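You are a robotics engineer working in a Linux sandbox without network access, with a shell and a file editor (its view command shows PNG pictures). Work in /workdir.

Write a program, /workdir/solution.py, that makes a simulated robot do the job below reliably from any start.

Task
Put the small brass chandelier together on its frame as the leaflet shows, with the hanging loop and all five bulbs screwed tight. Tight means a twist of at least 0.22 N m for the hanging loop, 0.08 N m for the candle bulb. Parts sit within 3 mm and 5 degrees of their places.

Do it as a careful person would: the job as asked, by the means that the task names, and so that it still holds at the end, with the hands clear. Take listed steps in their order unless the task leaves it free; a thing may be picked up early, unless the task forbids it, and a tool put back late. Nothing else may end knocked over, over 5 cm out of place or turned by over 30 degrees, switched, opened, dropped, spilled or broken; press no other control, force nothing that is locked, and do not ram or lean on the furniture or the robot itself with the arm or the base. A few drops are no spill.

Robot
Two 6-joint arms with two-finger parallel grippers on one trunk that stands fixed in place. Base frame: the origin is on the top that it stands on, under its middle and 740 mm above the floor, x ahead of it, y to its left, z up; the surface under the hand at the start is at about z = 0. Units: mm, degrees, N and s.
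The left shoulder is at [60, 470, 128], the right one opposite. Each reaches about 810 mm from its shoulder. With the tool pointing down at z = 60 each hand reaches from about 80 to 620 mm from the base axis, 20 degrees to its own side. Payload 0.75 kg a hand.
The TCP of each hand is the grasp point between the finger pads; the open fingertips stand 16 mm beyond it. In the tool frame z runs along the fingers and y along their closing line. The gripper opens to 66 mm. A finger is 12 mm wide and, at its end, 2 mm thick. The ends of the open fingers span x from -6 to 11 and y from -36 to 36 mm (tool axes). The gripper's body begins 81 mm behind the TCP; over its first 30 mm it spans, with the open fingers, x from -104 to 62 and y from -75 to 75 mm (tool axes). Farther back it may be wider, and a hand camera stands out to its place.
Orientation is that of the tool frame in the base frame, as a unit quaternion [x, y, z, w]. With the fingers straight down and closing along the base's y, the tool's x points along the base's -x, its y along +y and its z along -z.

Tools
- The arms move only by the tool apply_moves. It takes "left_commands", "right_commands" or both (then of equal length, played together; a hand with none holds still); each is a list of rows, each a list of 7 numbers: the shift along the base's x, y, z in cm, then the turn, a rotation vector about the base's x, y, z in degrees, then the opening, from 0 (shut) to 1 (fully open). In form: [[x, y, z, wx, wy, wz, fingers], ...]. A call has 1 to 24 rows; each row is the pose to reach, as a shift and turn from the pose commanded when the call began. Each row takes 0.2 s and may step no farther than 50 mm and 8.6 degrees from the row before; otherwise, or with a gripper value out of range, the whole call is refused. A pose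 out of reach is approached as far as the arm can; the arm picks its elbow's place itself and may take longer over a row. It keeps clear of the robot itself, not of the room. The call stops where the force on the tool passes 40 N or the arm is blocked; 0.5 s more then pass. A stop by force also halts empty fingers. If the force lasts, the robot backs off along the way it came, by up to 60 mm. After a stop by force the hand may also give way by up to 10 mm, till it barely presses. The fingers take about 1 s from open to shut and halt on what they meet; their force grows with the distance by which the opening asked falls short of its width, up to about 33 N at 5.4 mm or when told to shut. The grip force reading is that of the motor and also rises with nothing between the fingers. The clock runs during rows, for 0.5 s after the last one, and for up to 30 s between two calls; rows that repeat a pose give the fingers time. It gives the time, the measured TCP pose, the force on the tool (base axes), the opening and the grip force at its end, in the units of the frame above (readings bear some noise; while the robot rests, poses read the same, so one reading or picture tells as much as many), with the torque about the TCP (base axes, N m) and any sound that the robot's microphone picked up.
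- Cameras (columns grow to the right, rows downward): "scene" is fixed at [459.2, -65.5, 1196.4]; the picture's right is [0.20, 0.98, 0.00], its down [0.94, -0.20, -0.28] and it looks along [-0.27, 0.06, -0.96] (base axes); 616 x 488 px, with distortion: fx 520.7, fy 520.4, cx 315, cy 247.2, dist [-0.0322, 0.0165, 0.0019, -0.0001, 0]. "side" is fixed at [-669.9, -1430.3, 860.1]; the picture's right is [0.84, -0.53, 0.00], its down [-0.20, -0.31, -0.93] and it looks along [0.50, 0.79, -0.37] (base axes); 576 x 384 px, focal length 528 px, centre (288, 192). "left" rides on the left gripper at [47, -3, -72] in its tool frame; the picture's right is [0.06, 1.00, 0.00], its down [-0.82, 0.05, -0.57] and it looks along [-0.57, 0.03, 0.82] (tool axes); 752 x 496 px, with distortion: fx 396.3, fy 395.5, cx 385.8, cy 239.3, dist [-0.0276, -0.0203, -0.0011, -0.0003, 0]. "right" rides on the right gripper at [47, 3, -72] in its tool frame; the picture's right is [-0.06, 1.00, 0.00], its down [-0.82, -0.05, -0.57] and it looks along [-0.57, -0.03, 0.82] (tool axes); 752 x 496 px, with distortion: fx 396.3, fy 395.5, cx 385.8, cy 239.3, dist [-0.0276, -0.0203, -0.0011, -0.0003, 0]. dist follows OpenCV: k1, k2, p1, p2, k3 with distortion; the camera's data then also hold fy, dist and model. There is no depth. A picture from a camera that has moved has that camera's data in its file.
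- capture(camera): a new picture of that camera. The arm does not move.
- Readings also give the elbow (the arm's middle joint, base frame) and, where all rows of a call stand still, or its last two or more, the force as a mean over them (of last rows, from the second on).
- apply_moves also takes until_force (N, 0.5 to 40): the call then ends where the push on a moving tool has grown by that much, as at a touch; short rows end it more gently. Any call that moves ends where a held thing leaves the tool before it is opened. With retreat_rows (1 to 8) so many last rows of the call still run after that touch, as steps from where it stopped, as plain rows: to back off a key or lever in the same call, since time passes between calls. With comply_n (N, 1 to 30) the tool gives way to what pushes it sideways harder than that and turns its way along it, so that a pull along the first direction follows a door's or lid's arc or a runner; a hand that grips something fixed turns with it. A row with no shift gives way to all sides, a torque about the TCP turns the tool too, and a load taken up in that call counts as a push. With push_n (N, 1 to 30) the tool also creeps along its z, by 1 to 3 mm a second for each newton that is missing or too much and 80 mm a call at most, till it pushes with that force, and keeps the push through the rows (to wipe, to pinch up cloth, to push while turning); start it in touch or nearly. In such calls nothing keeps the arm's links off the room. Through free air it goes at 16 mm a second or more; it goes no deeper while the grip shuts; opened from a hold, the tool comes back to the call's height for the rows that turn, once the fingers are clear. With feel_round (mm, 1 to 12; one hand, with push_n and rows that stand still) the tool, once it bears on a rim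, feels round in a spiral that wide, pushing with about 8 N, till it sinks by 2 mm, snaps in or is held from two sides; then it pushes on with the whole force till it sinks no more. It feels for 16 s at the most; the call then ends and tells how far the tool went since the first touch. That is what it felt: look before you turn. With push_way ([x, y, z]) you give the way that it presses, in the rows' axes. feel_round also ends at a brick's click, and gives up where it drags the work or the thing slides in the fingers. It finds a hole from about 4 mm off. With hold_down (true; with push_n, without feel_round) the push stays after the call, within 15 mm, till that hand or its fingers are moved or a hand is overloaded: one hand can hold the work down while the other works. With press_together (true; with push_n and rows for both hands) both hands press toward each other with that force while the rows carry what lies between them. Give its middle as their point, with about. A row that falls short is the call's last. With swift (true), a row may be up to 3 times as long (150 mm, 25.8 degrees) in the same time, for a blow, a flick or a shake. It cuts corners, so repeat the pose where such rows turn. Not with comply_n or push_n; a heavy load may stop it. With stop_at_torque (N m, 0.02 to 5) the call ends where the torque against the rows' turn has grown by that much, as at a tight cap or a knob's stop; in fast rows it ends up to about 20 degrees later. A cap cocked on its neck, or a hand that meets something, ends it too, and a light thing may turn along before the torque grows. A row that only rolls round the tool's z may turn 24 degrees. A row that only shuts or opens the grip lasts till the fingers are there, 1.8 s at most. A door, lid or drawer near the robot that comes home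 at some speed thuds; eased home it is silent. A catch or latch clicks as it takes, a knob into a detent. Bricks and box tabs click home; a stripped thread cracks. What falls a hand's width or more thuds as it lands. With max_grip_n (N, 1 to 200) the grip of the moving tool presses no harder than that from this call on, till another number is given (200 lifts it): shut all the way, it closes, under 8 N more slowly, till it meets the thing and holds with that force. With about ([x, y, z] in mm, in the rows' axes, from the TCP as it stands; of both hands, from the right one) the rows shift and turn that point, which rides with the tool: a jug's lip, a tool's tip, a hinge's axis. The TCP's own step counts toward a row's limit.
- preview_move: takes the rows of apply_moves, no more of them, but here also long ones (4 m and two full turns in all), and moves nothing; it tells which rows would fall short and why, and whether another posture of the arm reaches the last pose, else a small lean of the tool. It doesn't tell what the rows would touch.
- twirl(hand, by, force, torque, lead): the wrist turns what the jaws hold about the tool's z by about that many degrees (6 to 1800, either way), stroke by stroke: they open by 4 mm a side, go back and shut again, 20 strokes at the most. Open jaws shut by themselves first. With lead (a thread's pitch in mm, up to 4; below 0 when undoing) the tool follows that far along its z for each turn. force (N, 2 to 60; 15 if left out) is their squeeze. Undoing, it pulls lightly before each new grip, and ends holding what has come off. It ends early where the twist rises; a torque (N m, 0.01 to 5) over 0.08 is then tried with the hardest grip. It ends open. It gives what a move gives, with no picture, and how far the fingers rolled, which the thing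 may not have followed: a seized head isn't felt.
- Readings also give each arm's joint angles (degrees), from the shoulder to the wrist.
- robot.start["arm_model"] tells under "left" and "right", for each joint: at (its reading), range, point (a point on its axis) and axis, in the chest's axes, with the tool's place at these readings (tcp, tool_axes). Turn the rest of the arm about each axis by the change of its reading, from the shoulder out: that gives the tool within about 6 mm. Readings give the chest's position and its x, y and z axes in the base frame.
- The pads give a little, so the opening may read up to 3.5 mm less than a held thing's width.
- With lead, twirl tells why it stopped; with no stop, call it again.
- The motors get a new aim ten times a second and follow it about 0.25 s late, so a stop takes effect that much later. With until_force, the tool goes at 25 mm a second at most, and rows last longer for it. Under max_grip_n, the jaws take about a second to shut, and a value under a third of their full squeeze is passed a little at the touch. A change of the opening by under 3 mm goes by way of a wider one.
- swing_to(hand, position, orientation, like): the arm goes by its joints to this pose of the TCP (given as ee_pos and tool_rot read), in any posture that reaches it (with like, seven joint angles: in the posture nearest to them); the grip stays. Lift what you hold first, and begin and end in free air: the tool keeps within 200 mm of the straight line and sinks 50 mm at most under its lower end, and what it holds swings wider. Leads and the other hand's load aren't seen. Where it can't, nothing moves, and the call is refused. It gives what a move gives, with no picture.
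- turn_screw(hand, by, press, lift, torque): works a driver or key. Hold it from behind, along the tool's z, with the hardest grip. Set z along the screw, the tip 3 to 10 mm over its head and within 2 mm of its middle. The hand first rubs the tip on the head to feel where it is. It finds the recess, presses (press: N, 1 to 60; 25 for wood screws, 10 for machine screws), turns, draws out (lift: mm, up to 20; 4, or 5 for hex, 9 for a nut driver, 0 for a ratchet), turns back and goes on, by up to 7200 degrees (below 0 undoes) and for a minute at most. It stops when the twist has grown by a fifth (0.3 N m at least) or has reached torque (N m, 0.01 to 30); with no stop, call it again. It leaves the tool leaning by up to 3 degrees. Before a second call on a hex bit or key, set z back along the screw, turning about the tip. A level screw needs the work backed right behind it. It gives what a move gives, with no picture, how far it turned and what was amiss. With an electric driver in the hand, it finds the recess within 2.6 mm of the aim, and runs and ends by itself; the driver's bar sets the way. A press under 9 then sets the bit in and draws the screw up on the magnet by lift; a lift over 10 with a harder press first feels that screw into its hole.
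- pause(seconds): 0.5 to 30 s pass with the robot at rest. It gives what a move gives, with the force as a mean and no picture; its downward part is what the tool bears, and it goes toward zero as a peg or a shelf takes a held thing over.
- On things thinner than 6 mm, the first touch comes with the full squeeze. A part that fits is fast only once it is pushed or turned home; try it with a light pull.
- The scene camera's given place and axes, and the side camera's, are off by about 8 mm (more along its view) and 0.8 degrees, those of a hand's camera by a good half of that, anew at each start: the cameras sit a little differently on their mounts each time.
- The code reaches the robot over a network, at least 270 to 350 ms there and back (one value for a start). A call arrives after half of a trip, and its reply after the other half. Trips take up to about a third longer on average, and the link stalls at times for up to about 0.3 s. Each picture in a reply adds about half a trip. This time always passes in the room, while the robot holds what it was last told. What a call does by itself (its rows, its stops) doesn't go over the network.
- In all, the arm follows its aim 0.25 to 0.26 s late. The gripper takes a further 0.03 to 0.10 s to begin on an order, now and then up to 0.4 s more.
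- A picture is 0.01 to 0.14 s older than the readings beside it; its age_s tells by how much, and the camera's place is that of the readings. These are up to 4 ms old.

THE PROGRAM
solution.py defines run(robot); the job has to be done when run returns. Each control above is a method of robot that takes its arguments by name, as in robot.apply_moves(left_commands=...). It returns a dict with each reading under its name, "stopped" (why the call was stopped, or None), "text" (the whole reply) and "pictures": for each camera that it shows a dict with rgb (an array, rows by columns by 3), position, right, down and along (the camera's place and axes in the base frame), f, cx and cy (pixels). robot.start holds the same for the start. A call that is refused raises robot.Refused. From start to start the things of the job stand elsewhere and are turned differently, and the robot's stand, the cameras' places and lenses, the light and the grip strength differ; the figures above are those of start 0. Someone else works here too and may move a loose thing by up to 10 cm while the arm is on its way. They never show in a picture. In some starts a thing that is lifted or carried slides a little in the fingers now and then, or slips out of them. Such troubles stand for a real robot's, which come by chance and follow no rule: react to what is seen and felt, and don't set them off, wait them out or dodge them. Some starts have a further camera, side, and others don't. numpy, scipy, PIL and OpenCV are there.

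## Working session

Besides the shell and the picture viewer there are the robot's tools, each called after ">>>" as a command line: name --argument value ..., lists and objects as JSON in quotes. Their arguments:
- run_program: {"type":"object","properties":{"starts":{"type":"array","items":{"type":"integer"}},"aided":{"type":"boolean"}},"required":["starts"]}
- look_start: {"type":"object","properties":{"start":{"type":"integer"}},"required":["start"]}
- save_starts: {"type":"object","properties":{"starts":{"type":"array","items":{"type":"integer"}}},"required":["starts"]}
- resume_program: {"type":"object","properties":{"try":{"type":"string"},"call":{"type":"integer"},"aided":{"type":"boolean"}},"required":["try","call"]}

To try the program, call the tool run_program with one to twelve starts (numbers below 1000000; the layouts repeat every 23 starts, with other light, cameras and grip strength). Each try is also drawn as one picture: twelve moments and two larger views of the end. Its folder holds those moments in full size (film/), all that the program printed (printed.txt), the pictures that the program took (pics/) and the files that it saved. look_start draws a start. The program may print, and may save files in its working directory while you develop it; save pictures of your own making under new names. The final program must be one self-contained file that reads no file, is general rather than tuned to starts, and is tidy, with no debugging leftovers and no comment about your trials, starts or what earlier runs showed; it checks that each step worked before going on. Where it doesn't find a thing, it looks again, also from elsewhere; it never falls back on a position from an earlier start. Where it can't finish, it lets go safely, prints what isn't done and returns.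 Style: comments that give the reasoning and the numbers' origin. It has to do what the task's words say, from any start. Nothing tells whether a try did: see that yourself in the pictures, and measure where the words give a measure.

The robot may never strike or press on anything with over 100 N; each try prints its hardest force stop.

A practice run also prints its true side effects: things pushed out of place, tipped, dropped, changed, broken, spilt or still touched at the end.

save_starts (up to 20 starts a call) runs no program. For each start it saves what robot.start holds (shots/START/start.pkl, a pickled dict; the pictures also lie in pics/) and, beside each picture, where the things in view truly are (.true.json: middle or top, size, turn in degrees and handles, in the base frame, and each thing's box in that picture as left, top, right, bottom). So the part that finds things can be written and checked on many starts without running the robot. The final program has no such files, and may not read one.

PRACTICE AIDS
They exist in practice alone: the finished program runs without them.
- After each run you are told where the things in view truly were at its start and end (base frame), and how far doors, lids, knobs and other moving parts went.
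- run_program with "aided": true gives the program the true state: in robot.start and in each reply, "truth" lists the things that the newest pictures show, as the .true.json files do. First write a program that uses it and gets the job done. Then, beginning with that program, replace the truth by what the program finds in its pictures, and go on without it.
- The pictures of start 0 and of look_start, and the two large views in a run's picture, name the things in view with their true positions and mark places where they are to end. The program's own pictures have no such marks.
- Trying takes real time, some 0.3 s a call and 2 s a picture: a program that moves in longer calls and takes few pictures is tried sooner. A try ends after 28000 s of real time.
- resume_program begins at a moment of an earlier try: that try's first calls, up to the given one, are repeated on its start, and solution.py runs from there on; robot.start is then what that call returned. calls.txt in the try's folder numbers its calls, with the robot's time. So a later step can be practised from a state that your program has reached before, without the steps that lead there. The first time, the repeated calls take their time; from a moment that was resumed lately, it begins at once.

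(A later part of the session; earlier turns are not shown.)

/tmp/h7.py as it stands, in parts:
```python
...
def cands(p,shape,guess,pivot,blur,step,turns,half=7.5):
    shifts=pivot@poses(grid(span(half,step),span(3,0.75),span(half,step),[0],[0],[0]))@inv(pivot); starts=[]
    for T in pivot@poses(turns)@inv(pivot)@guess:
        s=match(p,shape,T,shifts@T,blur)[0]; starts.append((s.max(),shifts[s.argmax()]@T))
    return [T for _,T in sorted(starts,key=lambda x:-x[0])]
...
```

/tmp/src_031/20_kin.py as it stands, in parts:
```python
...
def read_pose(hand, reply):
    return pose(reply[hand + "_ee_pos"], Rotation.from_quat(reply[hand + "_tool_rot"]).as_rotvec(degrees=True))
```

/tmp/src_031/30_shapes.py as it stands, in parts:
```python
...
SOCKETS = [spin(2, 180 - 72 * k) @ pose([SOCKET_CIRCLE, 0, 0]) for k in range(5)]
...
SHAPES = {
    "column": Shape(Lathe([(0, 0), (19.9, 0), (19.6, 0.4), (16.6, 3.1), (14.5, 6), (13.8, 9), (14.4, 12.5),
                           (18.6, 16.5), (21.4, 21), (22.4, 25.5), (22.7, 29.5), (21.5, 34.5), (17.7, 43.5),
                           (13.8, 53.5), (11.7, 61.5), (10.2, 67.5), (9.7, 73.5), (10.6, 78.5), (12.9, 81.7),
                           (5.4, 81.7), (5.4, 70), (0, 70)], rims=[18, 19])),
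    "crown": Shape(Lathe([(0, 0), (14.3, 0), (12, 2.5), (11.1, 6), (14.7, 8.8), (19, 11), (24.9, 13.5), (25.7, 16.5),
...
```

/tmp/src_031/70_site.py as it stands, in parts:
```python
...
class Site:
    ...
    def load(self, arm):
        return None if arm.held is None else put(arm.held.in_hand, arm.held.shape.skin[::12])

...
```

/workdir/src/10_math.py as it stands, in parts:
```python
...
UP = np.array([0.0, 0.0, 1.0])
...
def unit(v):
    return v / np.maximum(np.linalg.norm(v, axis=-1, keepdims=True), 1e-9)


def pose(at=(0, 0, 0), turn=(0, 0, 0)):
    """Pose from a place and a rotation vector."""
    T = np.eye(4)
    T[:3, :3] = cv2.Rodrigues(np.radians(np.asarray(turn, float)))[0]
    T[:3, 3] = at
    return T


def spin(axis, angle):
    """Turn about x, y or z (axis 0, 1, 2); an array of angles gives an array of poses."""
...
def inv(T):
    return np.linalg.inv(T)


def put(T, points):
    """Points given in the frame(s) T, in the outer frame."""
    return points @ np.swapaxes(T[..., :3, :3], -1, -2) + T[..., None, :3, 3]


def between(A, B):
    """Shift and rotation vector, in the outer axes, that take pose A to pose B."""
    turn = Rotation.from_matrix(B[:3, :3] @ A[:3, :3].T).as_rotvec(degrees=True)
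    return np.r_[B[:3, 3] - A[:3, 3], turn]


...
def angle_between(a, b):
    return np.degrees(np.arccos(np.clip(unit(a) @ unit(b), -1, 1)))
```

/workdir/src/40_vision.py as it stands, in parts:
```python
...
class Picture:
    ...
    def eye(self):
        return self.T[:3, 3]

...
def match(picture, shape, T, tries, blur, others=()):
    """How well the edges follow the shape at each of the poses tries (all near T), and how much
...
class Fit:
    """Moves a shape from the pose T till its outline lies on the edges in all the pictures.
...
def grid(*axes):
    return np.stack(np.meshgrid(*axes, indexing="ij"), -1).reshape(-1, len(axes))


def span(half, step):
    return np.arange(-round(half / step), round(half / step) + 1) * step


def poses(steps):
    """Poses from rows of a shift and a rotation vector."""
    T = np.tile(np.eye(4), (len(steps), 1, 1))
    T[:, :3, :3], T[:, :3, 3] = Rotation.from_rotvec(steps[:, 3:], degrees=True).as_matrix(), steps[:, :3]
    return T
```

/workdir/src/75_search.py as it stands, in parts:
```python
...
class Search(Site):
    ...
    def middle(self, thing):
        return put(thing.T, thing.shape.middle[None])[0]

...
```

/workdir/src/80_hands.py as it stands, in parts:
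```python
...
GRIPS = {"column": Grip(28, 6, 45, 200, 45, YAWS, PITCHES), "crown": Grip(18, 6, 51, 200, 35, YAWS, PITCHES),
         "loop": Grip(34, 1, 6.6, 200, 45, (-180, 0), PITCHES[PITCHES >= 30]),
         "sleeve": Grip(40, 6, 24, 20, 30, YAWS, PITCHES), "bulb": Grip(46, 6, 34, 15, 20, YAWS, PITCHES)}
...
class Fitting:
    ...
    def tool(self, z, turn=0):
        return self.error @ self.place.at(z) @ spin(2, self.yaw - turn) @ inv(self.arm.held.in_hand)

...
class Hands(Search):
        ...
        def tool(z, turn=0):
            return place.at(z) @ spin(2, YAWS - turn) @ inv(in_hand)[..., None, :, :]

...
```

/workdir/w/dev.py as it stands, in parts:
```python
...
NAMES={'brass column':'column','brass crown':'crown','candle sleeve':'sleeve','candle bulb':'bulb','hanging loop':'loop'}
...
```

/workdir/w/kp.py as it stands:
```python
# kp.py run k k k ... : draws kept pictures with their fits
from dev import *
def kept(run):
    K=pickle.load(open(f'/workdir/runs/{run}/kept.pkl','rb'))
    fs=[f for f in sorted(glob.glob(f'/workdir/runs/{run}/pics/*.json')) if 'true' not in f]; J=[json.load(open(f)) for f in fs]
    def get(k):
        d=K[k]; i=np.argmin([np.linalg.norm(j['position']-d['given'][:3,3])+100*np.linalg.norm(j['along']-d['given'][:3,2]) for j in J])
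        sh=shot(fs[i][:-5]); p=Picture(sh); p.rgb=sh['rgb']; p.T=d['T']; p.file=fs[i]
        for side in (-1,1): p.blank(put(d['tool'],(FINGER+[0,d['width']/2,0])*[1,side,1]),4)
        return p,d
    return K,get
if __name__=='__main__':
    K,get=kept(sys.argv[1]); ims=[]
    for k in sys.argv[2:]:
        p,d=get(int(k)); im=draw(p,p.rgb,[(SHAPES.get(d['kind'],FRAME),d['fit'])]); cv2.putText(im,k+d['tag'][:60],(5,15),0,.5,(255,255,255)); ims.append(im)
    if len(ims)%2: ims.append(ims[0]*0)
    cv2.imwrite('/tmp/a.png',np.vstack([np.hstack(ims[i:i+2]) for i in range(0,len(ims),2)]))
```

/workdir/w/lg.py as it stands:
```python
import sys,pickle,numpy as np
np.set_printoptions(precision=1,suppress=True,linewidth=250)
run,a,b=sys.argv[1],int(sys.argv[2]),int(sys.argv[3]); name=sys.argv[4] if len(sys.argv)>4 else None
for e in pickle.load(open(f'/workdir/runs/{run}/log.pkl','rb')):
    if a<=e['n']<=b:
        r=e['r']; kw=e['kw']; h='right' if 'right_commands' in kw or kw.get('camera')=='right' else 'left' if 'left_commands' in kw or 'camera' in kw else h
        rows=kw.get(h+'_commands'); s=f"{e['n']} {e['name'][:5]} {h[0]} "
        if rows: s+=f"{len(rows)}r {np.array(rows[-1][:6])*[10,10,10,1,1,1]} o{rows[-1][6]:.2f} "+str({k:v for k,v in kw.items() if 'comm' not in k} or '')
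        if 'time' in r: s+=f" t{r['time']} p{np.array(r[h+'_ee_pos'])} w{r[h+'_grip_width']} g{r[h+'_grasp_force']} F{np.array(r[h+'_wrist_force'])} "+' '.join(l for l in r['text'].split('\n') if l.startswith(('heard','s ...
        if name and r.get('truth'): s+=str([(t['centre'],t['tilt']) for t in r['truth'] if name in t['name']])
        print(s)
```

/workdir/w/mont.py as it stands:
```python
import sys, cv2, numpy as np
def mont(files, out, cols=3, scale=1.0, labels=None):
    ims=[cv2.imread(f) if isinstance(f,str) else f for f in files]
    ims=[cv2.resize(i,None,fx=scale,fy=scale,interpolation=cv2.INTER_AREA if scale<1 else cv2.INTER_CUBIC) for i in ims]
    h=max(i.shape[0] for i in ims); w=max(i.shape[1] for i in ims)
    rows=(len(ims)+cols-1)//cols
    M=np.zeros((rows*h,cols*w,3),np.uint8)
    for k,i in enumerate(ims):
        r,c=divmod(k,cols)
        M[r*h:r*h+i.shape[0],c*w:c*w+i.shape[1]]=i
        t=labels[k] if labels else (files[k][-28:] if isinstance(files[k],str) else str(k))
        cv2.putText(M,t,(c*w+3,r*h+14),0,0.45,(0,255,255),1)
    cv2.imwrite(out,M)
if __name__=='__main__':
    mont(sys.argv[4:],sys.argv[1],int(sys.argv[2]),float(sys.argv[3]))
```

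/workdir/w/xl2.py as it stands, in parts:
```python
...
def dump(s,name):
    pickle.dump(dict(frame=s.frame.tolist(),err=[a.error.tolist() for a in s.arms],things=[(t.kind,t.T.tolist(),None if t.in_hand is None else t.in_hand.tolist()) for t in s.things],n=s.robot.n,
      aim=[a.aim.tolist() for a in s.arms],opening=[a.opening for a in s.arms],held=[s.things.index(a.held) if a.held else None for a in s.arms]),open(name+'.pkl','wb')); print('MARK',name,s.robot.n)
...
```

View /tmp/a.png

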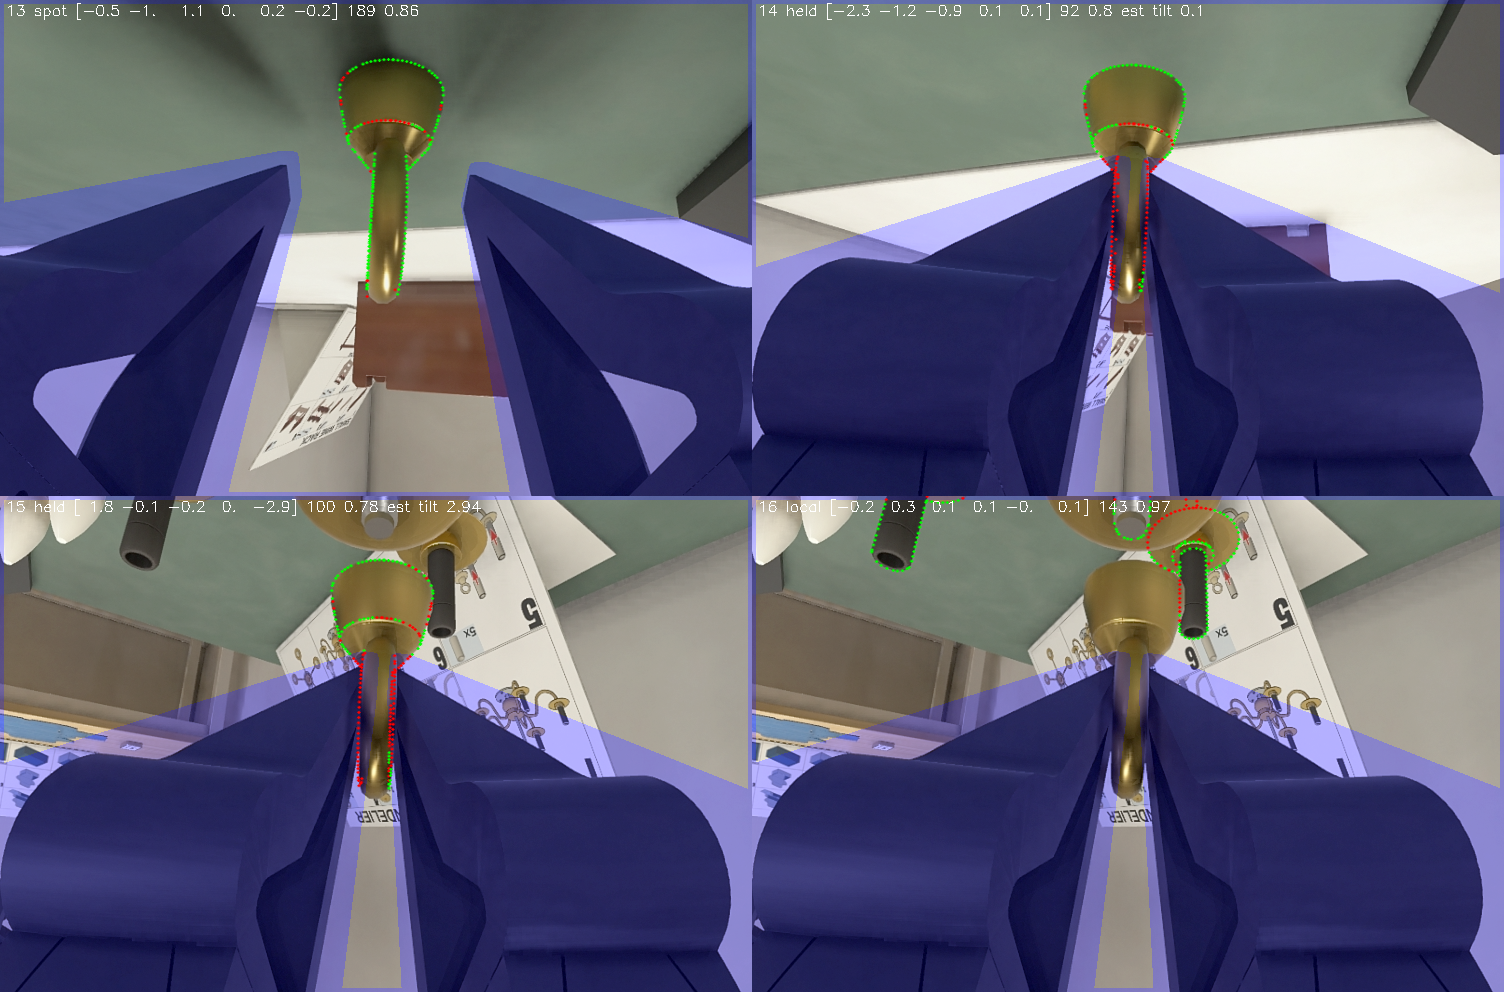

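```bash
cd /workdir; cat > /tmp/ov.py <<'E'
import sys,re; sys.path.insert(0,'/workdir/w')
from dev import *
np.set_printoptions(precision=1,suppress=True,linewidth=200)
R={}
for f in sorted(sum([glob.glob(f'/workdir/runs/{p}*/printed.txt') for p in sys.argv[2:]],[])):
    d=os.path.dirname(f); L={e['n']:e for e in pickle.load(open(d+'/log.pkl','rb'))}; st=int(d.split('start')[1])%23; lines=open(f).read().split('\n')
    F=pose([350 if st in(9,12) else 300,10,0])
    for i,l in enumerate(lines):
        m=re.match(r'\d+ GRIP (\w+) .*?(left|right).*pitch (\S+)',l)
        if m: kind={'hanging':'loop'}.get(m[1],m[1]); hand=m[2]; pitch=float(m[3])
        m=re.match(r'(\d+)\s+over \[([^\]]*)\]',l)
        if not m: continue
        n=int(m[1]); r=L[n]['r']; T=read_pose(hand,r)
        tr=[t for t in r.get('truth') or [] if NAMES.get(t['name'])==kind]
        if not tr: continue
        t=min(tr,key=lambda t:np.linalg.norm(t['centre']-T[:3,3])); c=np.array(t['centre'])
        ax=min([F[:3,3],*[(F@S)[:3,3] for S in SOCKETS]],key=lambda a:np.linalg.norm((a-c)[:2]))
        side=unit(T[:3,1]*[1,1,0]); fwd=np.cross(side,UP); e=c-ax
        felt='felt' in ' '.join(lines[i+1:i+5]).split('home')[0].split('turned')[0]
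        R.setdefault(kind,[]).append((e@fwd,e@side,t['tilt'],felt))
        if kind==sys.argv[1]:
            seq=[[(x['centre'],x['tilt']) for x in L[k]['r'].get('truth') or [] if NAMES.get(x['name'])==kind][:1] for k in range(n+1,n+4) if k in L]
            print(d[-12:],pitch,np.array([e@fwd,e@side]),t['tilt'],felt,[(np.round([(s[0][0]-ax)@fwd,(s[0][0]-ax)@side,s[0][0][2]]).astype(int).tolist(),s[0][1],L[n+1+j]['r'][hand+'_grip_width']) for j,s in enumerate(seq) if s])
for k,v in R.items(): v=np.array(v); print(k,len(v),'mean',v.mean(0),'sd',v.std(0))
E
python3 /tmp/ov.py loop 029 030 031 032
```

```text
s/029_start1 45.0 [0.6 0.8] 3 True [([0, 0, 228], 0, 6.2), ([0, 0, 228], 0, 6.2), ([0, 0, 228], 0, 6.2)]
/030_start13 45.0 [-0.1 -1. ] 4 True [([0, 0, 228], 0, 6.0), ([0, 0, 228], 0, 6.0), ([0, 0, 228], 0, 6.0)]
/030_start15 20.0 [-7.2  6.1] 27 True [([-8, 6, 233], 27, 5.8), ([-8, 6, 233], 27, 5.8), ([-9, 16, 219], 2, 5.9)]
s/030_start2 45.0 [-2.   0.3] 7 True [([0, 0, 228], 0, 5.5), ([0, 0, 228], 0, 5.6), ([0, 0, 228], 0, 5.6)]
s/030_start7 45.0 [-0.2 -1. ] 1 True [([0, 0, 228], 0, 5.9), ([0, 0, 228], 0, 5.9), ([0, 0, 228], 0, 5.9)]
s/030_start9 35.0 [-1.5 -1.3] 2 True [([0, 0, 228], 0, 5.8), ([0, 0, 228], 0, 5.8), ([0, 0, 228], 0, 5.8)]
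/031_start12 45.0 [0.7 0.7] 2 True [([1, 0, 229], 4, 5.8), ([0, 0, 228], 0, 5.8), ([0, 0, 228], 0, 5.8)]
/031_start15 30.0 [0.7 0.7] 4 True [([0, 0, 228], 0, 6.0), ([0, 0, 228], 0, 6.0), ([0, 0, 228], 0, 6.0)]
s/031_start3 45.0 [0.3 1. ] 1 True [([0, 0, 228], 0, 6.1), ([0, 0, 228], 0, 6.1), ([0, 0, 228], 0, 6.1)]
s/031_start4 40.0 [3.3 1.4] 3 True [([6, 1, 229], 6, 6.1), ([12, 2, 228], 17, 6.1), ([12, 2, 228], 17, 6.1)]
s/031_start4 40.0 [1.3 0.6] 2 True [([0, 0, 228], 0, 5.8), ([0, 0, 228], 0, 5.8), ([0, 0, 228], 0, 5.9)]
s/031_start5 40.0 [-0.5 -0.8] 2 True [([0, 0, 228], 0, 5.8), ([0, 0, 228], 0, 5.8), ([0, 0, 228], 0, 5.8)]
/032_start10 45.0 [1.2 0.7] 1 True [([1, 1, 229], 4, 6.1), ([0, 0, 228], 0, 6.1), ([0, 0, 228], 0, 6.1)]
/032_start11 45.0 [ 1.  -0.3] 3 True [([2, -1, 230], 1, 6.0), ([0, 0, 228], 0, 6.0), ([0, 0, 228], 0, 6.0)]
/032_start13 45.0 [ 0.8 -1.1] 4 True [([0, 0, 228], 0, 5.7), ([0, 0, 228], 0, 5.7), ([0, 0, 228], 0, 5.7)]
s/032_start5 40.0 [-1.  -0.2] 2 True [([0, 0, 228], 0, 5.9), ([0, 0, 228], 0, 5.9), ([0, 0, 228], 0, 5.9)]
s/032_start6 40.0 [ 0.8 -0.6] 3 True [([0, 0, 228], 0, 6.0), ([0, 0, 228], 0, 6.0), ([0, 0, 228], 0, 6.0)]
s/032_start8 40.0 [2.6 1.7] 3 False [([5, 3, 229], 7, 5.6), ([0, 0, 228], 0, 2.1), ([0, 0, 228], 0, 3.3)]
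column 20 mean [-0.6 -0.1  0.5  0.1] sd [1.2 1.  0.6 0.3]
crown 19 mean [-0.7 -0.2  0.6  0.4] sd [1.9 1.8 0.5 0.5]
loop 18 mean [0.1 0.4 4.1 0.9] sd [2.2 1.7 5.7 0.2]
sleeve 75 mean [-1.4 -0.2  0.9  0.5] sd [1.7 1.5 1.6 0.5]
bulb 71 mean [ 0.2 -0.3  1.2  0. ] sd [1.  0.9 0.9 0.2]
```

```bash
cd /workdir/w; export OMP_NUM_THREADS=1; cat > /tmp/h9.py <<'E'
import sys,re; sys.path.insert(0,'/workdir/w')
from kp import *
np.set_printoptions(precision=1,suppress=True,linewidth=200)
def piv(tool,T,kind):
    x,_,z=-(inv(tool)@T)[:3,2]; return tool@pose([1,0,GRIPS[kind].depth])@spin(1,np.degrees(np.arctan2(x,z)))
def unslid(p,shape,guess,deep):
    c=put(guess,shape.middle[None])[0]; z=unit(c-p.eye); x=unit(np.cross(p.T[:3,1],z)); pv=np.eye(4); pv[:3]=np.c_[x,np.cross(z,x),z,c]
    tries=pv@poses(grid(span(4,.5),span(2,.5),[0],[0],[0],[0]))@inv(pv)@guess
    T=tries[match(p,shape,guess,tries,2.5)[0].argmax()]
    return Fit([p],shape,T,pv,[2,2,deep,.2,.2,.5],(6,4,3,3))
OUT=[]
for run in sys.argv[2:]:
    K,get=kept(run); txt=open(f'/workdir/runs/{run}/printed.txt').read(); st=int(run.split('start')[1])%23; F0=pose([350 if st in(9,12) else 300,10,0])
    for k in range(1,len(K)-2):
        if not(K[k-1]['tag'].startswith(' spot') and K[k]['tag'].startswith(' held') and K[k+1]['tag'].startswith(' held') and K[k+2]['tag'].startswith(' local')): continue
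        kind=K[k]['kind']; shape=SHAPES[kind]; p1,d1=get(k); p2,d2=get(k+1); d3=K[k+2]
        m=re.search(r'\[k%d\] est-truth \[([^\]]*)\] tilt (\d+)'%(k+1),txt)
        if not m: continue
        true=put(d2['fit'],shape.middle[None])[0]-np.array(m[1].split(),float)
        sl=np.array(re.findall(r'\[([^\]]*)\]',d1['tag'])[0].split(),float); g=d1['fit']
        for _ in range(4): pv=piv(d1['tool'],g,kind); g=pv@inv(pose(sl[:3],[*sl[3:5],0]))@inv(pv)@d1['fit']
        Fr=d3['fit']@spin(2,-72*round(between(np.eye(4),d3['fit'])[5]/72)); G=F0@inv(Fr)@d3['T']@inv(d2['T'])
        side=unit(d2['tool'][:3,1]*[1,1,0]); B=np.array([np.cross(side,UP),side,UP])
        def err(T): T=G@T; return np.r_[B@(put(T,shape.middle[None])[0]-true),angle_between(T[:3,2],UP)-int(m[2])]
        R=dict(old=err(d2['fit']),none=err(d2['tool']@inv(d1['tool'])@g))
        for deep in(.1,.3,1):
            a=unslid(p1,shape,g,deep); b=unslid(p2,shape,d2['tool']@inv(d1['tool'])@a.T,deep); R[deep]=np.r_[err(b.T),a.share,b.share]
        OUT.append((run,k,kind,R,float(d1['tag'].split()[-4]),float(d2['tag'].split()[-4]),sl))
pickle.dump(OUT,open(sys.argv[1],'wb'))
E
python3 /tmp/h9.py /tmp/h9a.pkl 031_start{12,15,3,4,5} & python3 /tmp/h9.py /tmp/h9b.pkl 032_start{13,5,6,8,10,11}; wait
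cat > /tmp/h10.py <<'E'
import pickle,numpy as np
np.set_printoptions(precision=2,suppress=True,linewidth=200)
O=pickle.load(open('/tmp/h9a.pkl','rb'))+pickle.load(open('/tmp/h9b.pkl','rb'))
for kind in 'column crown loop sleeve bulb'.split():
    S=[o for o in O if o[2]==kind and min(o[3][.1][4:])>.5]; print(kind,len(S),[(o[0],o[1],o[3][.1][4:].round(2).tolist(),o[6].tolist()) for o in O if o[2]==kind and min(o[3][.1][4:])<=.5])
    for n in ('old','none',.1,.3,1):
        E=np.array([o[3][n] for o in S]); print('  ',n,'mean',E.mean(0),'sd',E.std(0))
    print('   share loss',np.sort([max(o[4]-o[3][.3][4],o[5]-o[3][.3][5]) for o in S])[-8:])
E
python3 /tmp/h10.py
```

```text
column 2 [('031_start12', 2, [0.19, 0.52], [-2.5, 0.2, -0.7, 0.1, -0.3]), ('031_start15', 2, [0.38, 0.53], [-3.1, 1.7, -2.2, -0.4, 0.1]), ('031_start3', 2, [0.4, 0.4], [2.3, -1.7, 0.3, 0.3, 1.3]), ('031_start4', 2, [0.54, 0.48], [0.9, -0.8, -0.6, -0.4, 0.8]), ('031_start5', 2, [0.62, 0.43], [-0.9, 1.6, -1.0, -0.3, 1.3]), ('032_start5', 2, [0.65, 0.45], [-1.1, 1.6, -0.3, -0.0, 1.0]), ('032_start8', 2, [0.45, 0.75], [-1.9, -1.2, -1.2, 0.3, 0.3]), ('032_start10', 2, [0.53, 0.49], [-1.2, 1.8, 0.5, -0.7, -0.3]), ('032_start11', 2, [0.34, 0.44], [-3.9, 1.8, -1.4, 0.0, 0.1])]
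   old mean [-0.45 -0.01 -0.71 -0.02] sd [0.03 0.36 0.28 0.34]
   none mean [-1.27  0.56 -0.96 -0.12] sd [0.24 0.89 1.01 0.19]
   0.1 mean [-1.13 -0.04 -0.72  0.01  0.68  0.7 ] sd [0.45 0.37 0.39 0.3  0.12 0.15]
   0.3 mean [-0.74 -0.02 -0.8   0.01  0.72  0.81] sd [0.24 0.37 0.36 0.31 0.11 0.08]
   1 mean [-0.47 -0.01 -0.73  0.    0.87  0.9 ] sd [0.02 0.36 0.28 0.31 0.03 0.01]
   share loss [0.01 0.29]
crown 5 [('031_start15', 8, [0.39, 0.39], [-3.5, 2.1, -0.6, -1.0, 0.1]), ('031_start3', 9, [0.43, 0.25], [3.5, 0.9, -1.9, -0.7, -0.3]), ('032_start6', 8, [0.42, 0.54], [2.1, 0.1, 0.7, -0.3, -0.2]), ('032_start8', 8, [0.88, 0.46], [-0.7, -1.6, -1.1, 0.1, -0.2]), ('032_start10', 8, [0.47, 0.45], [-1.7, 0.7, 0.7, 0.4, -0.1]), ('032_start11', 9, [0.38, 0.39], [-3.3, 1.3, -0.9, 0.1, 0.1])]
   old mean [ 0.02 -0.1  -0.54 -0.15] sd [0.32 0.27 0.41 0.42]
   none mean [-0.2  -1.35 -1.24  0.14] sd [1.36 0.64 0.61 0.37]
   0.1 mean [ 0.11 -0.14 -0.64  0.09  0.78  0.81] sd [0.91 0.39 0.6  0.3  0.05 0.1 ]
   0.3 mean [-0.06 -0.14 -0.55  0.04  0.82  0.84] sd [0.7  0.39 0.49 0.31 0.05 0.08]
   1 mean [-0.31 -0.17 -0.42  0.    0.84  0.85] sd [0.44 0.39 0.36 0.36 0.07 0.08]
   share loss [-0.03  0.03  0.04  0.08  0.18]
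loop 5 [('031_start12', 14, [0.62, 0.48], [1.8, -0.1, -1.0, -0.3, -1.0]), ('031_start3', 15, [0.39, 0.55], [1.3, -1.7, 0.6, 0.3, 3.6]), ('031_start5', 14, [0.44, 0.49], [3.2, 1.1, -0.1, -0.3, -0.8]), ('032_start13', 14, [0.38, 0.66], [0.9, -1.3, -1.5, 0.6, 0.9]), ('032_start5', 20, [0.4, 0.46], [2.0, -0.1, 0.3, -0.2, 3.2]), ('032_start6', 14, [0.34, 0.34], [3.5, -0.7, 1.0, -0.0, 3.0])]
   old mean [-1.43 -0.2  -0.41  0.92] sd [0.71 0.15 0.66 1.84]
   none mean [-0.43 -0.28 -1.2  -0.22] sd [1.43 1.13 0.61 0.34]
   0.1 mean [-0.41 -0.07 -1.12 -0.24  0.73  0.72] sd [0.98 0.25 1.02 0.4  0.08 0.07]
   0.3 mean [-0.5  -0.08 -1.06 -0.24  0.74  0.72] sd [0.95 0.24 0.99 0.4  0.07 0.08]
   1 mean [-0.87 -0.1  -0.71 -0.24  0.77  0.77] sd [0.76 0.22 0.8  0.41 0.08 0.07]
   share loss [0.01 0.04 0.07 0.07 0.28]
sleeve 38 [('031_start15', 28, [0.51, 0.49], [-3.0, 1.5, -1.5, -0.5, 0.6]), ('031_start15', 40, [0.5, 0.34], [-3.1, 0.1, -0.6, -0.1, 0.3]), ('031_start15', 46, [0.21, 0.54], [-4.4, 1.2, 1.8, 0.0, -3.9]), ('031_start3', 29, [0.46, 0.61], [1.0, -0.9, 1.1, 0.1, 2.6]), ('031_start3', 35, [0.58, 0.48], [2.4, -1.4, 0.4, 0.1, 0.8]), ('031_start3', 41, [0.58, 0.39], [2.1, -0.2, 0.8, 0.1, 0.9]), ('031_start3', 47, [0.64, 0.39], [1.6, -2.4, 0.7, 0.3, 0.7]), ('031_start4', 37, [0.82, 0.45], [-0.1, -0.2, -0.3, -0.3, 0.6]), ('032_start6', 28, [0.65, 0.38], [2.6, 0.7, 0.5, 0.0, 0.6]), ('032_start6', 34, [0.66, 0.46], [2.9, -0.8, 0.2, 0.2, 0.5]), ('032_start6', 40, [0.32, 0.42], [3.6, 0.9, 0.2, -0.4, 0.1]), ('032_start11', 35, [0.45, 0.57], [-3.8, 1.8, -1.2, -0.1, 0.4])]
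   old mean [ 1.01  0.11 -1.59 -0.29] sd [1.09 0.36 0.94 2.16]
   none mean [ 0.08 -0.75 -1.8  -0.  ] sd [1.5  1.44 0.62 0.39]
   0.1 mean [ 0.42  0.13 -1.38 -0.03  0.72  0.7 ] sd [0.95 0.4  0.57 0.39 0.13 0.12]
   0.3 mean [ 0.41  0.13 -1.37 -0.04  0.73  0.73] sd [0.81 0.4  0.52 0.39 0.14 0.12]
   1 mean [ 0.57  0.11 -1.35 -0.06  0.81  0.82] sd [0.41 0.36 0.38 0.39 0.1  0.09]
   share loss [0.32 0.33 0.33 0.36 0.36 0.37 0.38 0.41]
bulb 41 [('031_start15', 52, [0.67, 0.46], [-1.8, 0.3, -1.5, 0.5, -0.9]), ('031_start15', 60, [0.3, 0.28], [-1.1, 2.1, -1.3, 3.2, -1.9]), ('032_start13', 52, [0.39, 0.44], [0.0, 0.3, -1.1, 1.4, -3.4]), ('032_start5', 66, [0.37, 0.57], [-4.2, 0.7, 2.5, 0.1, 0.2])]
   old mean [-0.36  0.14 -0.68 -0.62] sd [0.46 0.37 0.48 0.73]
   none mean [ 0.02 -0.12 -0.67 -0.16] sd [0.77 0.82 0.45 0.34]
   0.1 mean [ 0.01  0.13 -0.79 -0.21  0.76  0.79] sd [0.63 0.37 0.5  0.31 0.11 0.1 ]
   0.3 mean [-0.03  0.13 -0.76 -0.21  0.79  0.83] sd [0.55 0.38 0.44 0.33 0.11 0.09]
   1 mean [-0.13  0.13 -0.68 -0.21  0.82  0.84] sd [0.45 0.38 0.43 0.34 0.1  0.08]
   share loss [0.21 0.21 0.21 0.22 0.23 0.24 0.29 0.32]
```

```bash
cd /workdir/w; export OMP_NUM_THREADS=1; python3 - <<'E'
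s=open('/tmp/h9.py').read()
a=s.index('def unslid'); b=s.index('OUT=[]')
s=s[:a]+'''def cands(p,kind,guess,tool):
    shape=SHAPES[kind]; pivot=piv(tool,guess,kind)
    shifts=pivot@poses(grid(span(8,1),span(3,0.75),span(8,1),[0],[0],[0]))@inv(pivot)
    starts=[guess]+[shifts[match(p,shape,T,shifts@T,2.5)[0].argmax()]@T for T in pivot@spin(1,np.r_[0,4,-4,8,-8,12,-12,16,-16,20,-20])@inv(pivot)@guess]
    fits=[Fit([p],shape,T,pivot,[3,1.5,3,.3,.3,3],(8,6,4,3,3)) for T in starts[:2]]+[Fit([p],shape,T,pivot,[3,1.5,3,1.5,2,3],(8,6,4,3,3)) for T in starts]
    return fits,np.array([f.hits/max(f.seen,fits[0].seen,1)-.006*np.linalg.norm(between(np.eye(4),inv(pivot)@f.T@inv(guess)@pivot)[:5]) for f in fits])
'''+s[b:]
a=s.index('        for deep in'); b=s.index('        OUT.append')
s=s[:a]+'''        fits,sc=cands(p1,kind,g,d1['tool']); R['first']=(sc,[err(d2['tool']@inv(d1['tool'])@f.T) for f in fits])
        g2=d2['tool']@inv(d1['tool'])@fits[sc[:2].argmax()].T
        fits,sc=cands(p2,kind,g2,d2['tool']); R['second']=(sc,[err(f.T) for f in fits])
        sw=np.random.default_rng(k).uniform(3,10)*(-1)**(k//2); pv=piv(d2['tool'],g2,kind)
        fits,sc=cands(p2,kind,pv@spin(1,sw)@inv(pv)@g2,d2['tool']); R['swung']=(sc,[err(f.T) for f in fits])
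'''+s[b:]
open('/tmp/h9.py','w').write(s)
E
cat > /tmp/h10.py <<'E'
import pickle,numpy as np
np.set_printoptions(precision=2,suppress=True,linewidth=200)
O=pickle.load(open('/tmp/h9a.pkl','rb'))+pickle.load(open('/tmp/h9b.pkl','rb'))
for kind in 'column crown loop sleeve bulb'.split():
    S=[o for o in O if o[2]==kind and (o[0],o[1])!=('031_start5',40)]; print(kind,len(S))
    for b in (0,.03,.05,.08,.12):
        s=''
        for n in ('first','second','swung'):
            E=np.array([o[3][n][1][(o[3][n][0]+b*(np.arange(14)<2)).argmax()] for o in S]); s+=f' | {n} {np.sqrt((E**2).mean(0))} {abs(E[:,3]).max():.1f}'
        print('  ',b,s)
E
timeout 570 bash -c 'python3 /tmp/h9.py /tmp/h9a.pkl 031_start{12,15,3,4,5} & python3 /tmp/h9.py /tmp/h9b.pkl 032_start{13,5,6,8,10,11}; wait'; python3 /tmp/h10.py
```

```text
column 11
   0  | first [0.87 0.36 1.26 0.85] 1.8 | second [0.55 0.28 0.87 0.44] 0.9 | swung [0.54 0.28 0.86 0.34] 0.7
   0.03  | first [0.87 0.36 1.29 0.77] 1.8 | second [0.55 0.29 0.81 0.37] 0.7 | swung [0.54 0.28 0.86 0.34] 0.7
   0.05  | first [0.87 0.36 1.3  0.77] 1.8 | second [0.55 0.29 0.81 0.37] 0.7 | swung [0.54 0.28 0.86 0.34] 0.7
   0.08  | first [0.85 0.36 1.32 0.89] 2.4 | second [0.55 0.29 0.81 0.37] 0.7 | swung [0.54 0.28 0.86 0.34] 0.7
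   0.12  | first [0.85 0.37 1.32 0.89] 2.4 | second [0.55 0.29 0.81 0.37] 0.7 | swung [0.54 0.28 0.86 0.34] 0.7
crown 11
   0  | first [0.77 0.32 0.94 0.77] 1.9 | second [0.4  0.28 0.56 0.54] 0.9 | swung [0.36 0.27 0.56 0.56] 1.0
   0.03  | first [0.8  0.3  0.93 0.71] 1.9 | second [0.44 0.27 0.5  0.5 ] 0.9 | swung [0.36 0.27 0.56 0.56] 1.0
   0.05  | first [0.8  0.3  0.93 0.71] 1.9 | second [0.46 0.27 0.49 0.49] 0.9 | swung [0.36 0.27 0.56 0.56] 1.0
   0.08  | first [0.82 0.35 0.93 0.69] 1.9 | second [0.46 0.27 0.49 0.49] 0.9 | swung [0.36 0.27 0.56 0.56] 1.0
   0.12  | first [0.82 0.35 0.93 0.69] 1.9 | second [0.46 0.27 0.49 0.49] 0.9 | swung [0.36 0.27 0.56 0.56] 1.0
loop 11
   0  | first [0.88 0.31 0.6  1.62] 3.8 | second [1.14 0.3  0.81 1.1 ] 3.1 | swung [1.25 0.28 0.76 1.46] 3.6
   0.03  | first [0.85 0.3  0.59 1.14] 2.8 | second [1.14 0.3  0.81 1.1 ] 3.1 | swung [1.25 0.28 0.76 1.46] 3.6
   0.05  | first [0.85 0.3  0.59 1.14] 2.8 | second [1.05 0.29 0.81 0.63] 1.5 | swung [1.25 0.28 0.76 1.46] 3.6
   0.08  | first [0.88 0.3  0.59 0.42] 0.6 | second [1.   0.29 0.84 0.45] 0.7 | swung [1.4  0.28 0.82 2.97] 8.6
   0.12  | first [0.89 0.29 0.6  0.45] 0.7 | second [1.   0.29 0.84 0.45] 0.7 | swung [1.93 0.27 0.9  4.61] 9.0
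sleeve 49
   0  | first [1.12 0.35 1.48 0.73] 2.8 | second [0.9  0.35 1.47 0.84] 3.1 | swung [0.88 0.35 1.57 1.4 ] 4.3
   0.03  | first [1.06 0.36 1.46 0.69] 2.8 | second [0.82 0.35 1.43 0.55] 1.7 | swung [0.89 0.35 1.56 1.49] 4.6
   0.05  | first [1.05 0.35 1.45 0.66] 2.5 | second [0.8  0.35 1.42 0.53] 1.7 | swung [1.14 0.35 1.56 1.4 ] 4.6
   0.08  | first [1.03 0.35 1.44 0.64] 2.5 | second [0.79 0.35 1.42 0.51] 1.7 | swung [1.15 0.34 1.56 1.45] 4.6
   0.12  | first [1.   0.35 1.44 0.56] 2.5 | second [0.85 0.35 1.43 0.59] 2.5 | swung [1.43 0.34 1.62 1.65] 4.7
bulb 45
   0  | first [1.03 0.37 1.17 1.01] 2.5 | second [0.82 0.39 1.14 0.93] 4.3 | swung [1.56 0.41 1.1  1.95] 11.5
   0.03  | first [1.01 0.37 1.17 0.92] 2.5 | second [0.85 0.39 1.18 0.87] 4.3 | swung [1.56 0.41 1.06 2.04] 11.5
   0.05  | first [1.   0.36 1.16 0.85] 2.5 | second [0.92 0.41 1.24 0.53] 1.7 | swung [1.56 0.41 1.06 2.04] 11.5
   0.08  | first [0.99 0.37 1.17 0.75] 2.5 | second [1.02 0.4  1.29 0.51] 1.7 | swung [1.03 0.4  1.32 1.48] 5.7
   0.12  | first [1.07 0.37 1.31 0.74] 2.5 | second [1.02 0.4  1.28 0.48] 1.7 | swung [1.14 0.4  1.3  2.36] 7.8
```

```bash
cd /workdir; python3 w/lg.py 032_start8 131 150 | grep -v captu | cut -c1-200; grep -n -A14 "crown: the crown is not" runs/032_start5/printed.txt | cut -c1-200 | head -60; grep -B6 -A4 "crown: the crown is not" runs/032_start11/printed.txt | cut -c1-200
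```

```text
131 apply l 1r [0. 0. 0. 0. 0. 0.] o1.00 {'max_grip_n': 200} t496.6 p[227.8 397.8 338.3] w65.9 g0.1 F[ 0.  -1.1  1.4] 
132 apply l 14r [ 129.7 -180.6 -130.9   42.6   36.3  -85.4] o1.00  t500.7 p[357.5 219.2 205.3] w65.9 g0.1 F[-2.2  2.3 -0.8] 
134 apply l 5r [-123.1  -62.2    1.     2.8  -20.    14.1] o1.00  t505.6 p[234.6 152.9 200. ] w65.9 g0.1 F[ 1.5 -3.3  0.3] 
136 apply l 6r [-16.7  60.9 -57.5 -19.8  -6.1  33.9] o1.00  t510.5 p[217.7 215.4 146.7] w65.9 g0.0 F[ 0.3 -2.2  0.5] 
138 apply l 11r [-52.1 -67.8  -7.5 -39.  -22.   32.2] o1.00  t516.6 p[168.3 150.2 144.8] w65.9 g0.1 F[ 0.3 -0.1  0.7] 
140 apply l 17r [138.3 -54.5  15.8 -22.1  62.8 101.1] o1.00  t523.9 p[303.9  94.4 161. ] w65.9 g0.1 F[ 0.1 -0.7  1.6] 
142 apply l 10r [  -3.4 -167.5   -8.    16.2  -18.    -9.8] o1.00  t533.1 p[307.7 -71.9 160.1] w65.9 g0.0 F[-2.2  7.   9.2] 
143 apply l 2r [ -6.3  -0.8 -15.    1.4   0.8  -0.2] o1.00  t534.4 p[306.8 -67.5 157.4] w65.9 g0.1 F[-1.9  7.3 21.4] 
144 apply l 2r [ -5.4  -5.2 -12.2   0.3   0.9  -0.2] o1.00  t535.7 p[307.5 -68.9 158.4] w65.9 g0.0 F[-1.7  9.  33.7] 
145 apply l 17r [-78.2 471.6 172.9  30.7 -24.2 -95. ] o1.00  t540.2 p[212.7 390.3 298.3] w65.9 g0.0 F[0.6 0.  0.6] 
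146 apply l 3r [17.5 10.2 41.4 -2.4  3.6 -0.1] o1.00  t541.8 p[228.7 402.7 336.6] w65.9 g0.1 F[-1.2  0.3 -2.4] 
147 apply l 8r [ -22.1  -36.5 -127.4   28.2   27.8  -26.9] o1.00  t544.6 p[206.3 364.7 214.3] w65.9 g0.1 F[ 0.4 -0.1  1.2] 
149 apply l 7r [ -43.9 -160.9   17.1    4.5  -13.6   42.3] o1.00  t551.5 p[161.8 206.6 226.5] w65.9 g0.1 F[-1.4  2.1 -1.5] 
36:crown: the crown is not where it was
37-105 found crown [398.  361.5  11.1] up -1.0 score 0.65 275 0.95 
38-105 SHIFT left [398.  361.6  22.7] up -1.0 pitch 140.0 to [ 48.4 150.   24.8] [ 1.  -0.   0.1] 101.06 
39-108  spot [-0.   0.3 -0.5  0.1 -0.  -0. ] 158 0.97 [k8] est-truth [-3.  -0.1 -1.4] tilt 180
40-110  spot [-0.1 -0.1  1.  -0.6 -0.4  0. ] 249 0.79 [k9] est-truth [-3.  -0.3 -0.4] tilt 180
41-114  shut 48.8 [-0.2 -0.1  0.7 -0.1 -0.3  0.2] 
42-116  held [0.9 1.7 0.4 0.4 2.1] 213 0.83 est tilt 178.47 [k10] est-truth [-3.2 -0.6 -0.3] tilt 180
43-120  set down [ 0.6  0.7 -0.6  0.2 -0.6  0.2] [-0.9  3.2 11.2] 48.8 
44-124  spot [ 5.5 -6.2  4.7  0.  -0.  -0.2] 166 0.08 [k11] est-truth [ 36.5 -12.2  18. ] tilt 0
45:crown: the crown is not where it was
46-137 found crown [ 25.  155.8  11.4] up 1.0 score 0.71 298 0.93 
47-137 GRIP crown left [ 25.  155.8  -0.2] up 1.0 pitch 35.0 depth 6.0 score 35.33 
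48-140  spot [-0.1  0.2  0.2 -0.1  0.6 -0. ] 130 0.98 [k12] est-truth [-4.   0.  -0.4] tilt 0
49-142  spot [ 0.3  0.2 -0.3  0.3 -0.6 -0. ] 183 0.87 [k13] est-truth [-3.8  0.2 -0.7] tilt 0
50-146  shut 49.8 [-0.3 -0.8  1.  -0.1 -0.1  0.1] 
51-148  held [-1.3  2.2 -0.5 -0.3 -0.6] 157 0.75 est tilt 0.73 [k14] est-truth [-3.8  0.3 -1.6] tilt 1
52-150  held [ 0.1  0.1  0.   0.1 -0. ] 157 0.93 est tilt 0.31 [k15] est-truth [-4.5 -0.1 -0.4] tilt 1
53-150  local [-0.   0.1  0.2 -0.   0.   0.1] 269 0.93 [k16]
54-152    over [ 0.1 -0.2  5.6] tilt [ 0.  -0.1] F [ 4.1 -4.3  1.8] w 49.7 
55-153    down [-0.1  0.   0.4] tilt [-0.5  0.9] F [ 3.6 -3.8  5.2] w 49.7 
56-  STOP 154 stopped in row 2 (left hand): it sank and bears again, or is held from two sides; the commanded pose is now the measured one
57-  TEXT 154 the left tool went since the first touch: [1.1, -3.1, -35.1]
58-155    felt [  1.4  -3.3 -34.3] tilt [-0.6  2. ] F [-1.6  2.  -1.8] w 49.1 
59-156    home [  1.2  -2.9 -34.6] tilt [-0.4  1. ] F [ 0.1 -1.2  0.5] w 49.1 
76    down [-0.7 -0.9 -7.6] tilt [-0.1  0.2] F [ 0.5 -1.   0.8] w 46.7 
77    home [  -1.    -2.2 -115.4] tilt [0.5 0.6] F [0.5 1.4 6.3] w 46.5 
81  spot [ 0.1  1.  -0.8 -0.6 -0.1 -0. ] 163 0.9 [k5] est-truth [-1.4  4.  -0.6] tilt 0
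81 DONE column [  0.1   1.   -0.8  -0.6  -0.3 -30. ] 
81 GRIP crown left [339.7 336.3  -0. ] up 1.0 pitch 35.0 depth 6.0 score 35.53 
85  spot [0. 0. 0. 0. 0. 0.] 103 0.0 [k6] est-truth [ 1.7 99.3 -0.4] tilt 0
crown: the crown is not where it was
95 found crown [334.3 240.7  11.6] up 1.0 score 0.66 199 0.97 
95 GRIP crown left [334.2 240.7  -0. ] up 1.0 pitch 35.0 depth 6.0 score 35.54 
98  spot [ 1.1  0.5  0.1 -0.2  0.9 -0. ] 129 0.96 [k7] est-truth [-2.4  4.2 -0.3] tilt 0
100  spot [ 0.6 -0.2 -0.   0.2 -0.6 -0. ] 187 0.87 [k8] est-truth [-2.   3.9 -0.4] tilt 0
```

```bash
cd /workdir; sed -n 30,36p runs/032_start5/printed.txt | cut -c1-200; python3 w/lg.py 032_start5 84 95 crown | cut -c1-220; python3 - <<'E'
import pickle,glob,numpy as np
# moments at which the grip goes slack although the fingers are told to shut
for f in sorted(glob.glob('/workdir/runs/0[23]*/log.pkl')):
    L=pickle.load(open(f,'rb')); out=[]; prev={}
    for e in L:
        r=e['r']
        for h in ('left','right'):
            if h+'_commands' in e['kw']:
                o=e['kw'][h+'_commands'][-1][6]; w=r[h+'_grip_width']; g=r[h+'_grasp_force']
                if o==0 and h in prev and prev[h][0]==0 and prev[h][1]>1 and (g<5 or abs(w-prev[h][1])>2.5): out.append((e['n'],prev[h][1],w,g))
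                prev[h]=(o,w)
            elif e['name']=='pause' and h in prev: prev[h]=(prev[h][0],r[h+'_grip_width'])
    if out: print(f.split('/')[3],out[:8])
E
```

```text
82 DONE column [ 0.3 -0.  -1.  -0.3 -0.  97.5] 
82 GRIP crown left [353.1 306.4  -0.1] up 1.0 pitch 35.0 depth 6.0 score 35.46 
85  spot [-0.5 -0.5  0.3  0.6 -0.2 -0. ] 106 0.96 [k6] est-truth [-3.4 -1.2 -0.2] tilt 0
87  spot [ 0.  -0.2 -0.5 -0.4  0.  -0. ] 198 0.87 [k7] est-truth [-3.4 -1.4 -0.7] tilt 0
92  shut 50.9 [ 0.5  0.1  1.  -0.  -0.2  0. ] 
  STOP 93 stopped in row 5 (left hand): the held thing left the tool; the commanded pose is now the measured one
crown: the crown is not where it was
84 apply l 1r [0. 0. 0. 0. 0. 0.] o1.00 {'max_grip_n': 200} t409.4 p[355.3 271.8  93.7] w66.0 g0.1 F[0.9 0.  0.4] [([356.0, 307.0, 12.0], 0)]
85 captu l [([356.0, 307.0, 12.0], 0)]
86 apply l 7r [  3.5  30.4 -68.6   0.7   1.   -0.7] o1.00  t412.4 p[357.8 302.5  23.8] w66.0 g0.1 F[ 0.1 -0.9  0.6] [([356.0, 307.0, 12.0], 0)]
87 captu l [([356.0, 307.0, 12.0], 0)]
88 apply l 2r [ 2.2 -2.4  6.5 -1.1 -0.7 -0.7] o1.00  t414.6 p[359.  302.3  23.1] w66.0 g0.1 F[ 2.2 -3.1 -0.9] [([356.0, 307.0, 12.0], 0)]
89 apply l 2r [-0.4 -0.6  1.8 -0.3 -0.  -0. ] o1.00  t415.8 p[358.1 301.9  23.8] w66.0 g0.0 F[ 0.5 -0.5 -2.9] [([356.0, 307.0, 12.0], 0)]
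90 apply l 2r [ 0.6 -0.2  1.2 -0.1 -0.3  0.1] o1.00  t417.0 p[359.1 301.7  25.5] w66.0 g0.2 F[ 2.2 -3.2 -1.8] [([356.0, 307.0, 12.0], 0)]
91 apply l 1r [0. 0. 0. 0. 0. 0.] o0.00 {'max_grip_n': 200} t418.9 p[359.1 301.7  25.7] w50.9 g33.0 F[ 0.5 -1.  -0.1] [([356.0, 306.0, 12.0], 1)]
92 pause l  t420.2 p[359.1 301.7  25.9] w50.9 g33.1 F[ 1.2  0.  -0.3] [([356.0, 306.0, 13.0], 1)]
93 apply l 5r [ 1.5 -1.1 53.9 -0.2 -0.5  0.2] o0.00  t422.7 p[358.7 302.4  78.4] w0.0 g20.8 F[ 0.1 -0.6  0.1] stopped in row 5 (left hand): the held thing left the tool; the commanded pose is now the [([401.0, 362.0, 12.
94 pause l  t424.5 p[358.6 302.5  78.4] w0.0 g19.8 F[-0.4 -0.8  0. ] [([401.0, 362.0, 12.0], 180)]
95 apply l 15r [-133.2  100.1  257.2   -1.8   12.7 -102.7] o0.00  t428.3 p[228.8 400.1 338.5] w0.0 g19.9 F[ 0.5 -1.8  2.6] [([401.0, 362.0, 12.0], 180)]
023_start14 [(157, 5.7, 2.0, 33.0)]
029_start1 [(80, 46.2, 43.1, 31.3)]
029_start7 [(66, 2.6, 5.3, 33.2)]
030_start12 [(130, 5.6, 2.4, 32.5)]
030_start13 [(68, 43.4, 23.2, 32.1)]
030_start2 [(177, 5.6, 2.8, 17.8), (215, 5.6, 2.4, 33.0), (221, 5.6, 2.4, 33.2)]
030_start9 [(165, 5.6, 2.7, 28.3), (189, 5.5, 2.5, 28.3), (195, 5.6, 2.6, 28.0), (201, 5.4, 2.1, 28.1), (207, 5.0, 2.4, 28.0), (213, 5.6, 2.7, 27.9), (219, 5.2, 2.4, 28.0)]
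031_start12 [(83, 45.9, 41.8, 28.6), (84, 41.8, 38.1, 31.6)]
031_start13 [(91, 52.7, 53.7, 0.3), (93, 53.7, 0.0, 18.7)]
031_start3 [(201, 5.0, 2.4, 24.1), (207, 5.5, 2.4, 24.0)]
031_start5 [(315, 23.1, 19.8, 19.5)]
032_start5 [(93, 50.9, 0.0, 20.8), (203, 5.0, 2.4, 33.1)]
032_start8 [(123, 5.6, 2.1, 33.3), (128, 5.4, 0.0, 23.9)]
```

```bash
cd /workdir; for k in crown column; do echo $k; for f in runs/0{25,26,27,28,29,30,31,32}*/printed.txt; do grep -A5 "GRIP $k" $f | grep -E "^[0-9]+  shut" | awk -v f=$(echo $f | cut -d/ -f2) '{printf "%s:%s  ", f, $3}'; done; echo; done; python3 w/lg.py 031_start13 88 93 crown | cut -c1-250;  python3 w/lg.py 030_start13 64 70 column | cut -c1-250
```

```text
crown
025_start0:52.5  025_start19:52.5  029_start1:49.2  029_start2:48.9  030_start12:48.7  030_start13:52.5  030_start15:48.8  030_start2:52.4  030_start7:49.7  030_start9:49.5  031_start12:48.7  031_start13:52.7  031_start15:52.3  031_start3:50.1  031_start4:49.7  031_start5:50.9  032_start10:52.6  032_start11:52.4  032_start13:49.7  032_start5:50.9  032_start5:49.8  032_start6:48.8  032_start8:48.7  
column
025_start0:42.5  025_start19:43.2  029_start1:46.3  029_start2:42.9  030_start12:45.2  030_start13:43.4  030_start13:42.9  030_start15:43.4  030_start2:42.7  030_start7:45.7  030_start9:43.0  031_start12:45.9  031_start13:43.2  031_start15:45.8  031_start3:43.4  031_start4:44.2  031_start5:45.3  032_start10:42.9  032_start11:46.7  032_start13:43.6  032_start5:45.0  032_start6:42.5  032_start8:45.2  
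88 apply l 2r [ 4.6 -1.5  4.5 -0.1 -0.8 -0.2] o1.00  t320.6 p[354.4 283.5  20.1] w65.9 g0.1 F[-0.6  0.1  0.2] [([357.0, 280.0, 12.0], 0)]
89 apply l 1r [0. 0. 0. 0. 0. 0.] o0.00 {'max_grip_n': 200} t322.5 p[355.5 283.4  21. ] w52.7 g32.2 F[-1.2  0.4 -0.8] [([359.0, 280.0, 12.0], 0)]
90 pause l  t323.8 p[355.7 283.4  21.1] w52.7 g32.4 F[-0.9 -0.2  0.1] [([359.0, 280.0, 12.0], 0)]
91 apply l 5r [ 1.7  0.2 55.4  0.  -0.7  0.2] o0.00  t325.7 p[357.  283.2  70.8] w53.7 g0.3 F[ 0.7  0.5 -2.2] [([350.0, 283.0, 24.0], 51)]
92 captu l [([279.0, 305.0, 13.0], 176)]
93 apply l 2r [-1.7  0.4  5.1  0.   0.   0. ] o0.00  t327.9 p[357.1 282.9  72.9] w0.0 g18.7 F[0.4 0.6 0.5] stopped in row 1 (left hand): the held thing left the tool; the commanded pose is now the [([278.0, 305.0, 12.0], 180)]
64 apply l 6r [  8.  -43.3 -50.   -0.7  -0.9  -0.4] o1.00  t235.0 p[394.6 142.6  30.8] w66.2 g0.0 F[-2.1  2.1  1.9] [([399.0, 141.0, 41.0], 0)]
65 captu l [([399.0, 141.0, 41.0], 0)]
66 apply l 1r [0. 0. 0. 0. 0. 0.] o0.00 {'max_grip_n': 200} t237.9 p[395.1 141.2  30.3] w43.4 g32.5 F[-3.   1.3  1.4] [([401.0, 141.0, 41.0], 0)]
67 pause l  t239.2 p[395.2 141.1  30.4] w43.4 g31.8 F[-1.9  1.4  0.1] [([401.0, 140.0, 41.0], 0)]
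68 apply l 5r [ 1.8 -1.  58.6 -0.7 -1.4 -0.2] o0.00  t241.6 p[396.  141.7  77.8] w23.2 g32.1 F[ 1.1 -0.3  0.2] [([403.0, 137.0, 41.0], 1)]
69 captu l [([403.0, 137.0, 42.0], 1)]
70 apply l 2r [ 0.1 -0.8  2.7 -0.2  0.7  0.6] o0.00  t244.1 p[395.5 141.5  78.9] w23.1 g32.1 F[-0.4  0.9  0.1] [([401.0, 137.0, 42.0], 1)]
```

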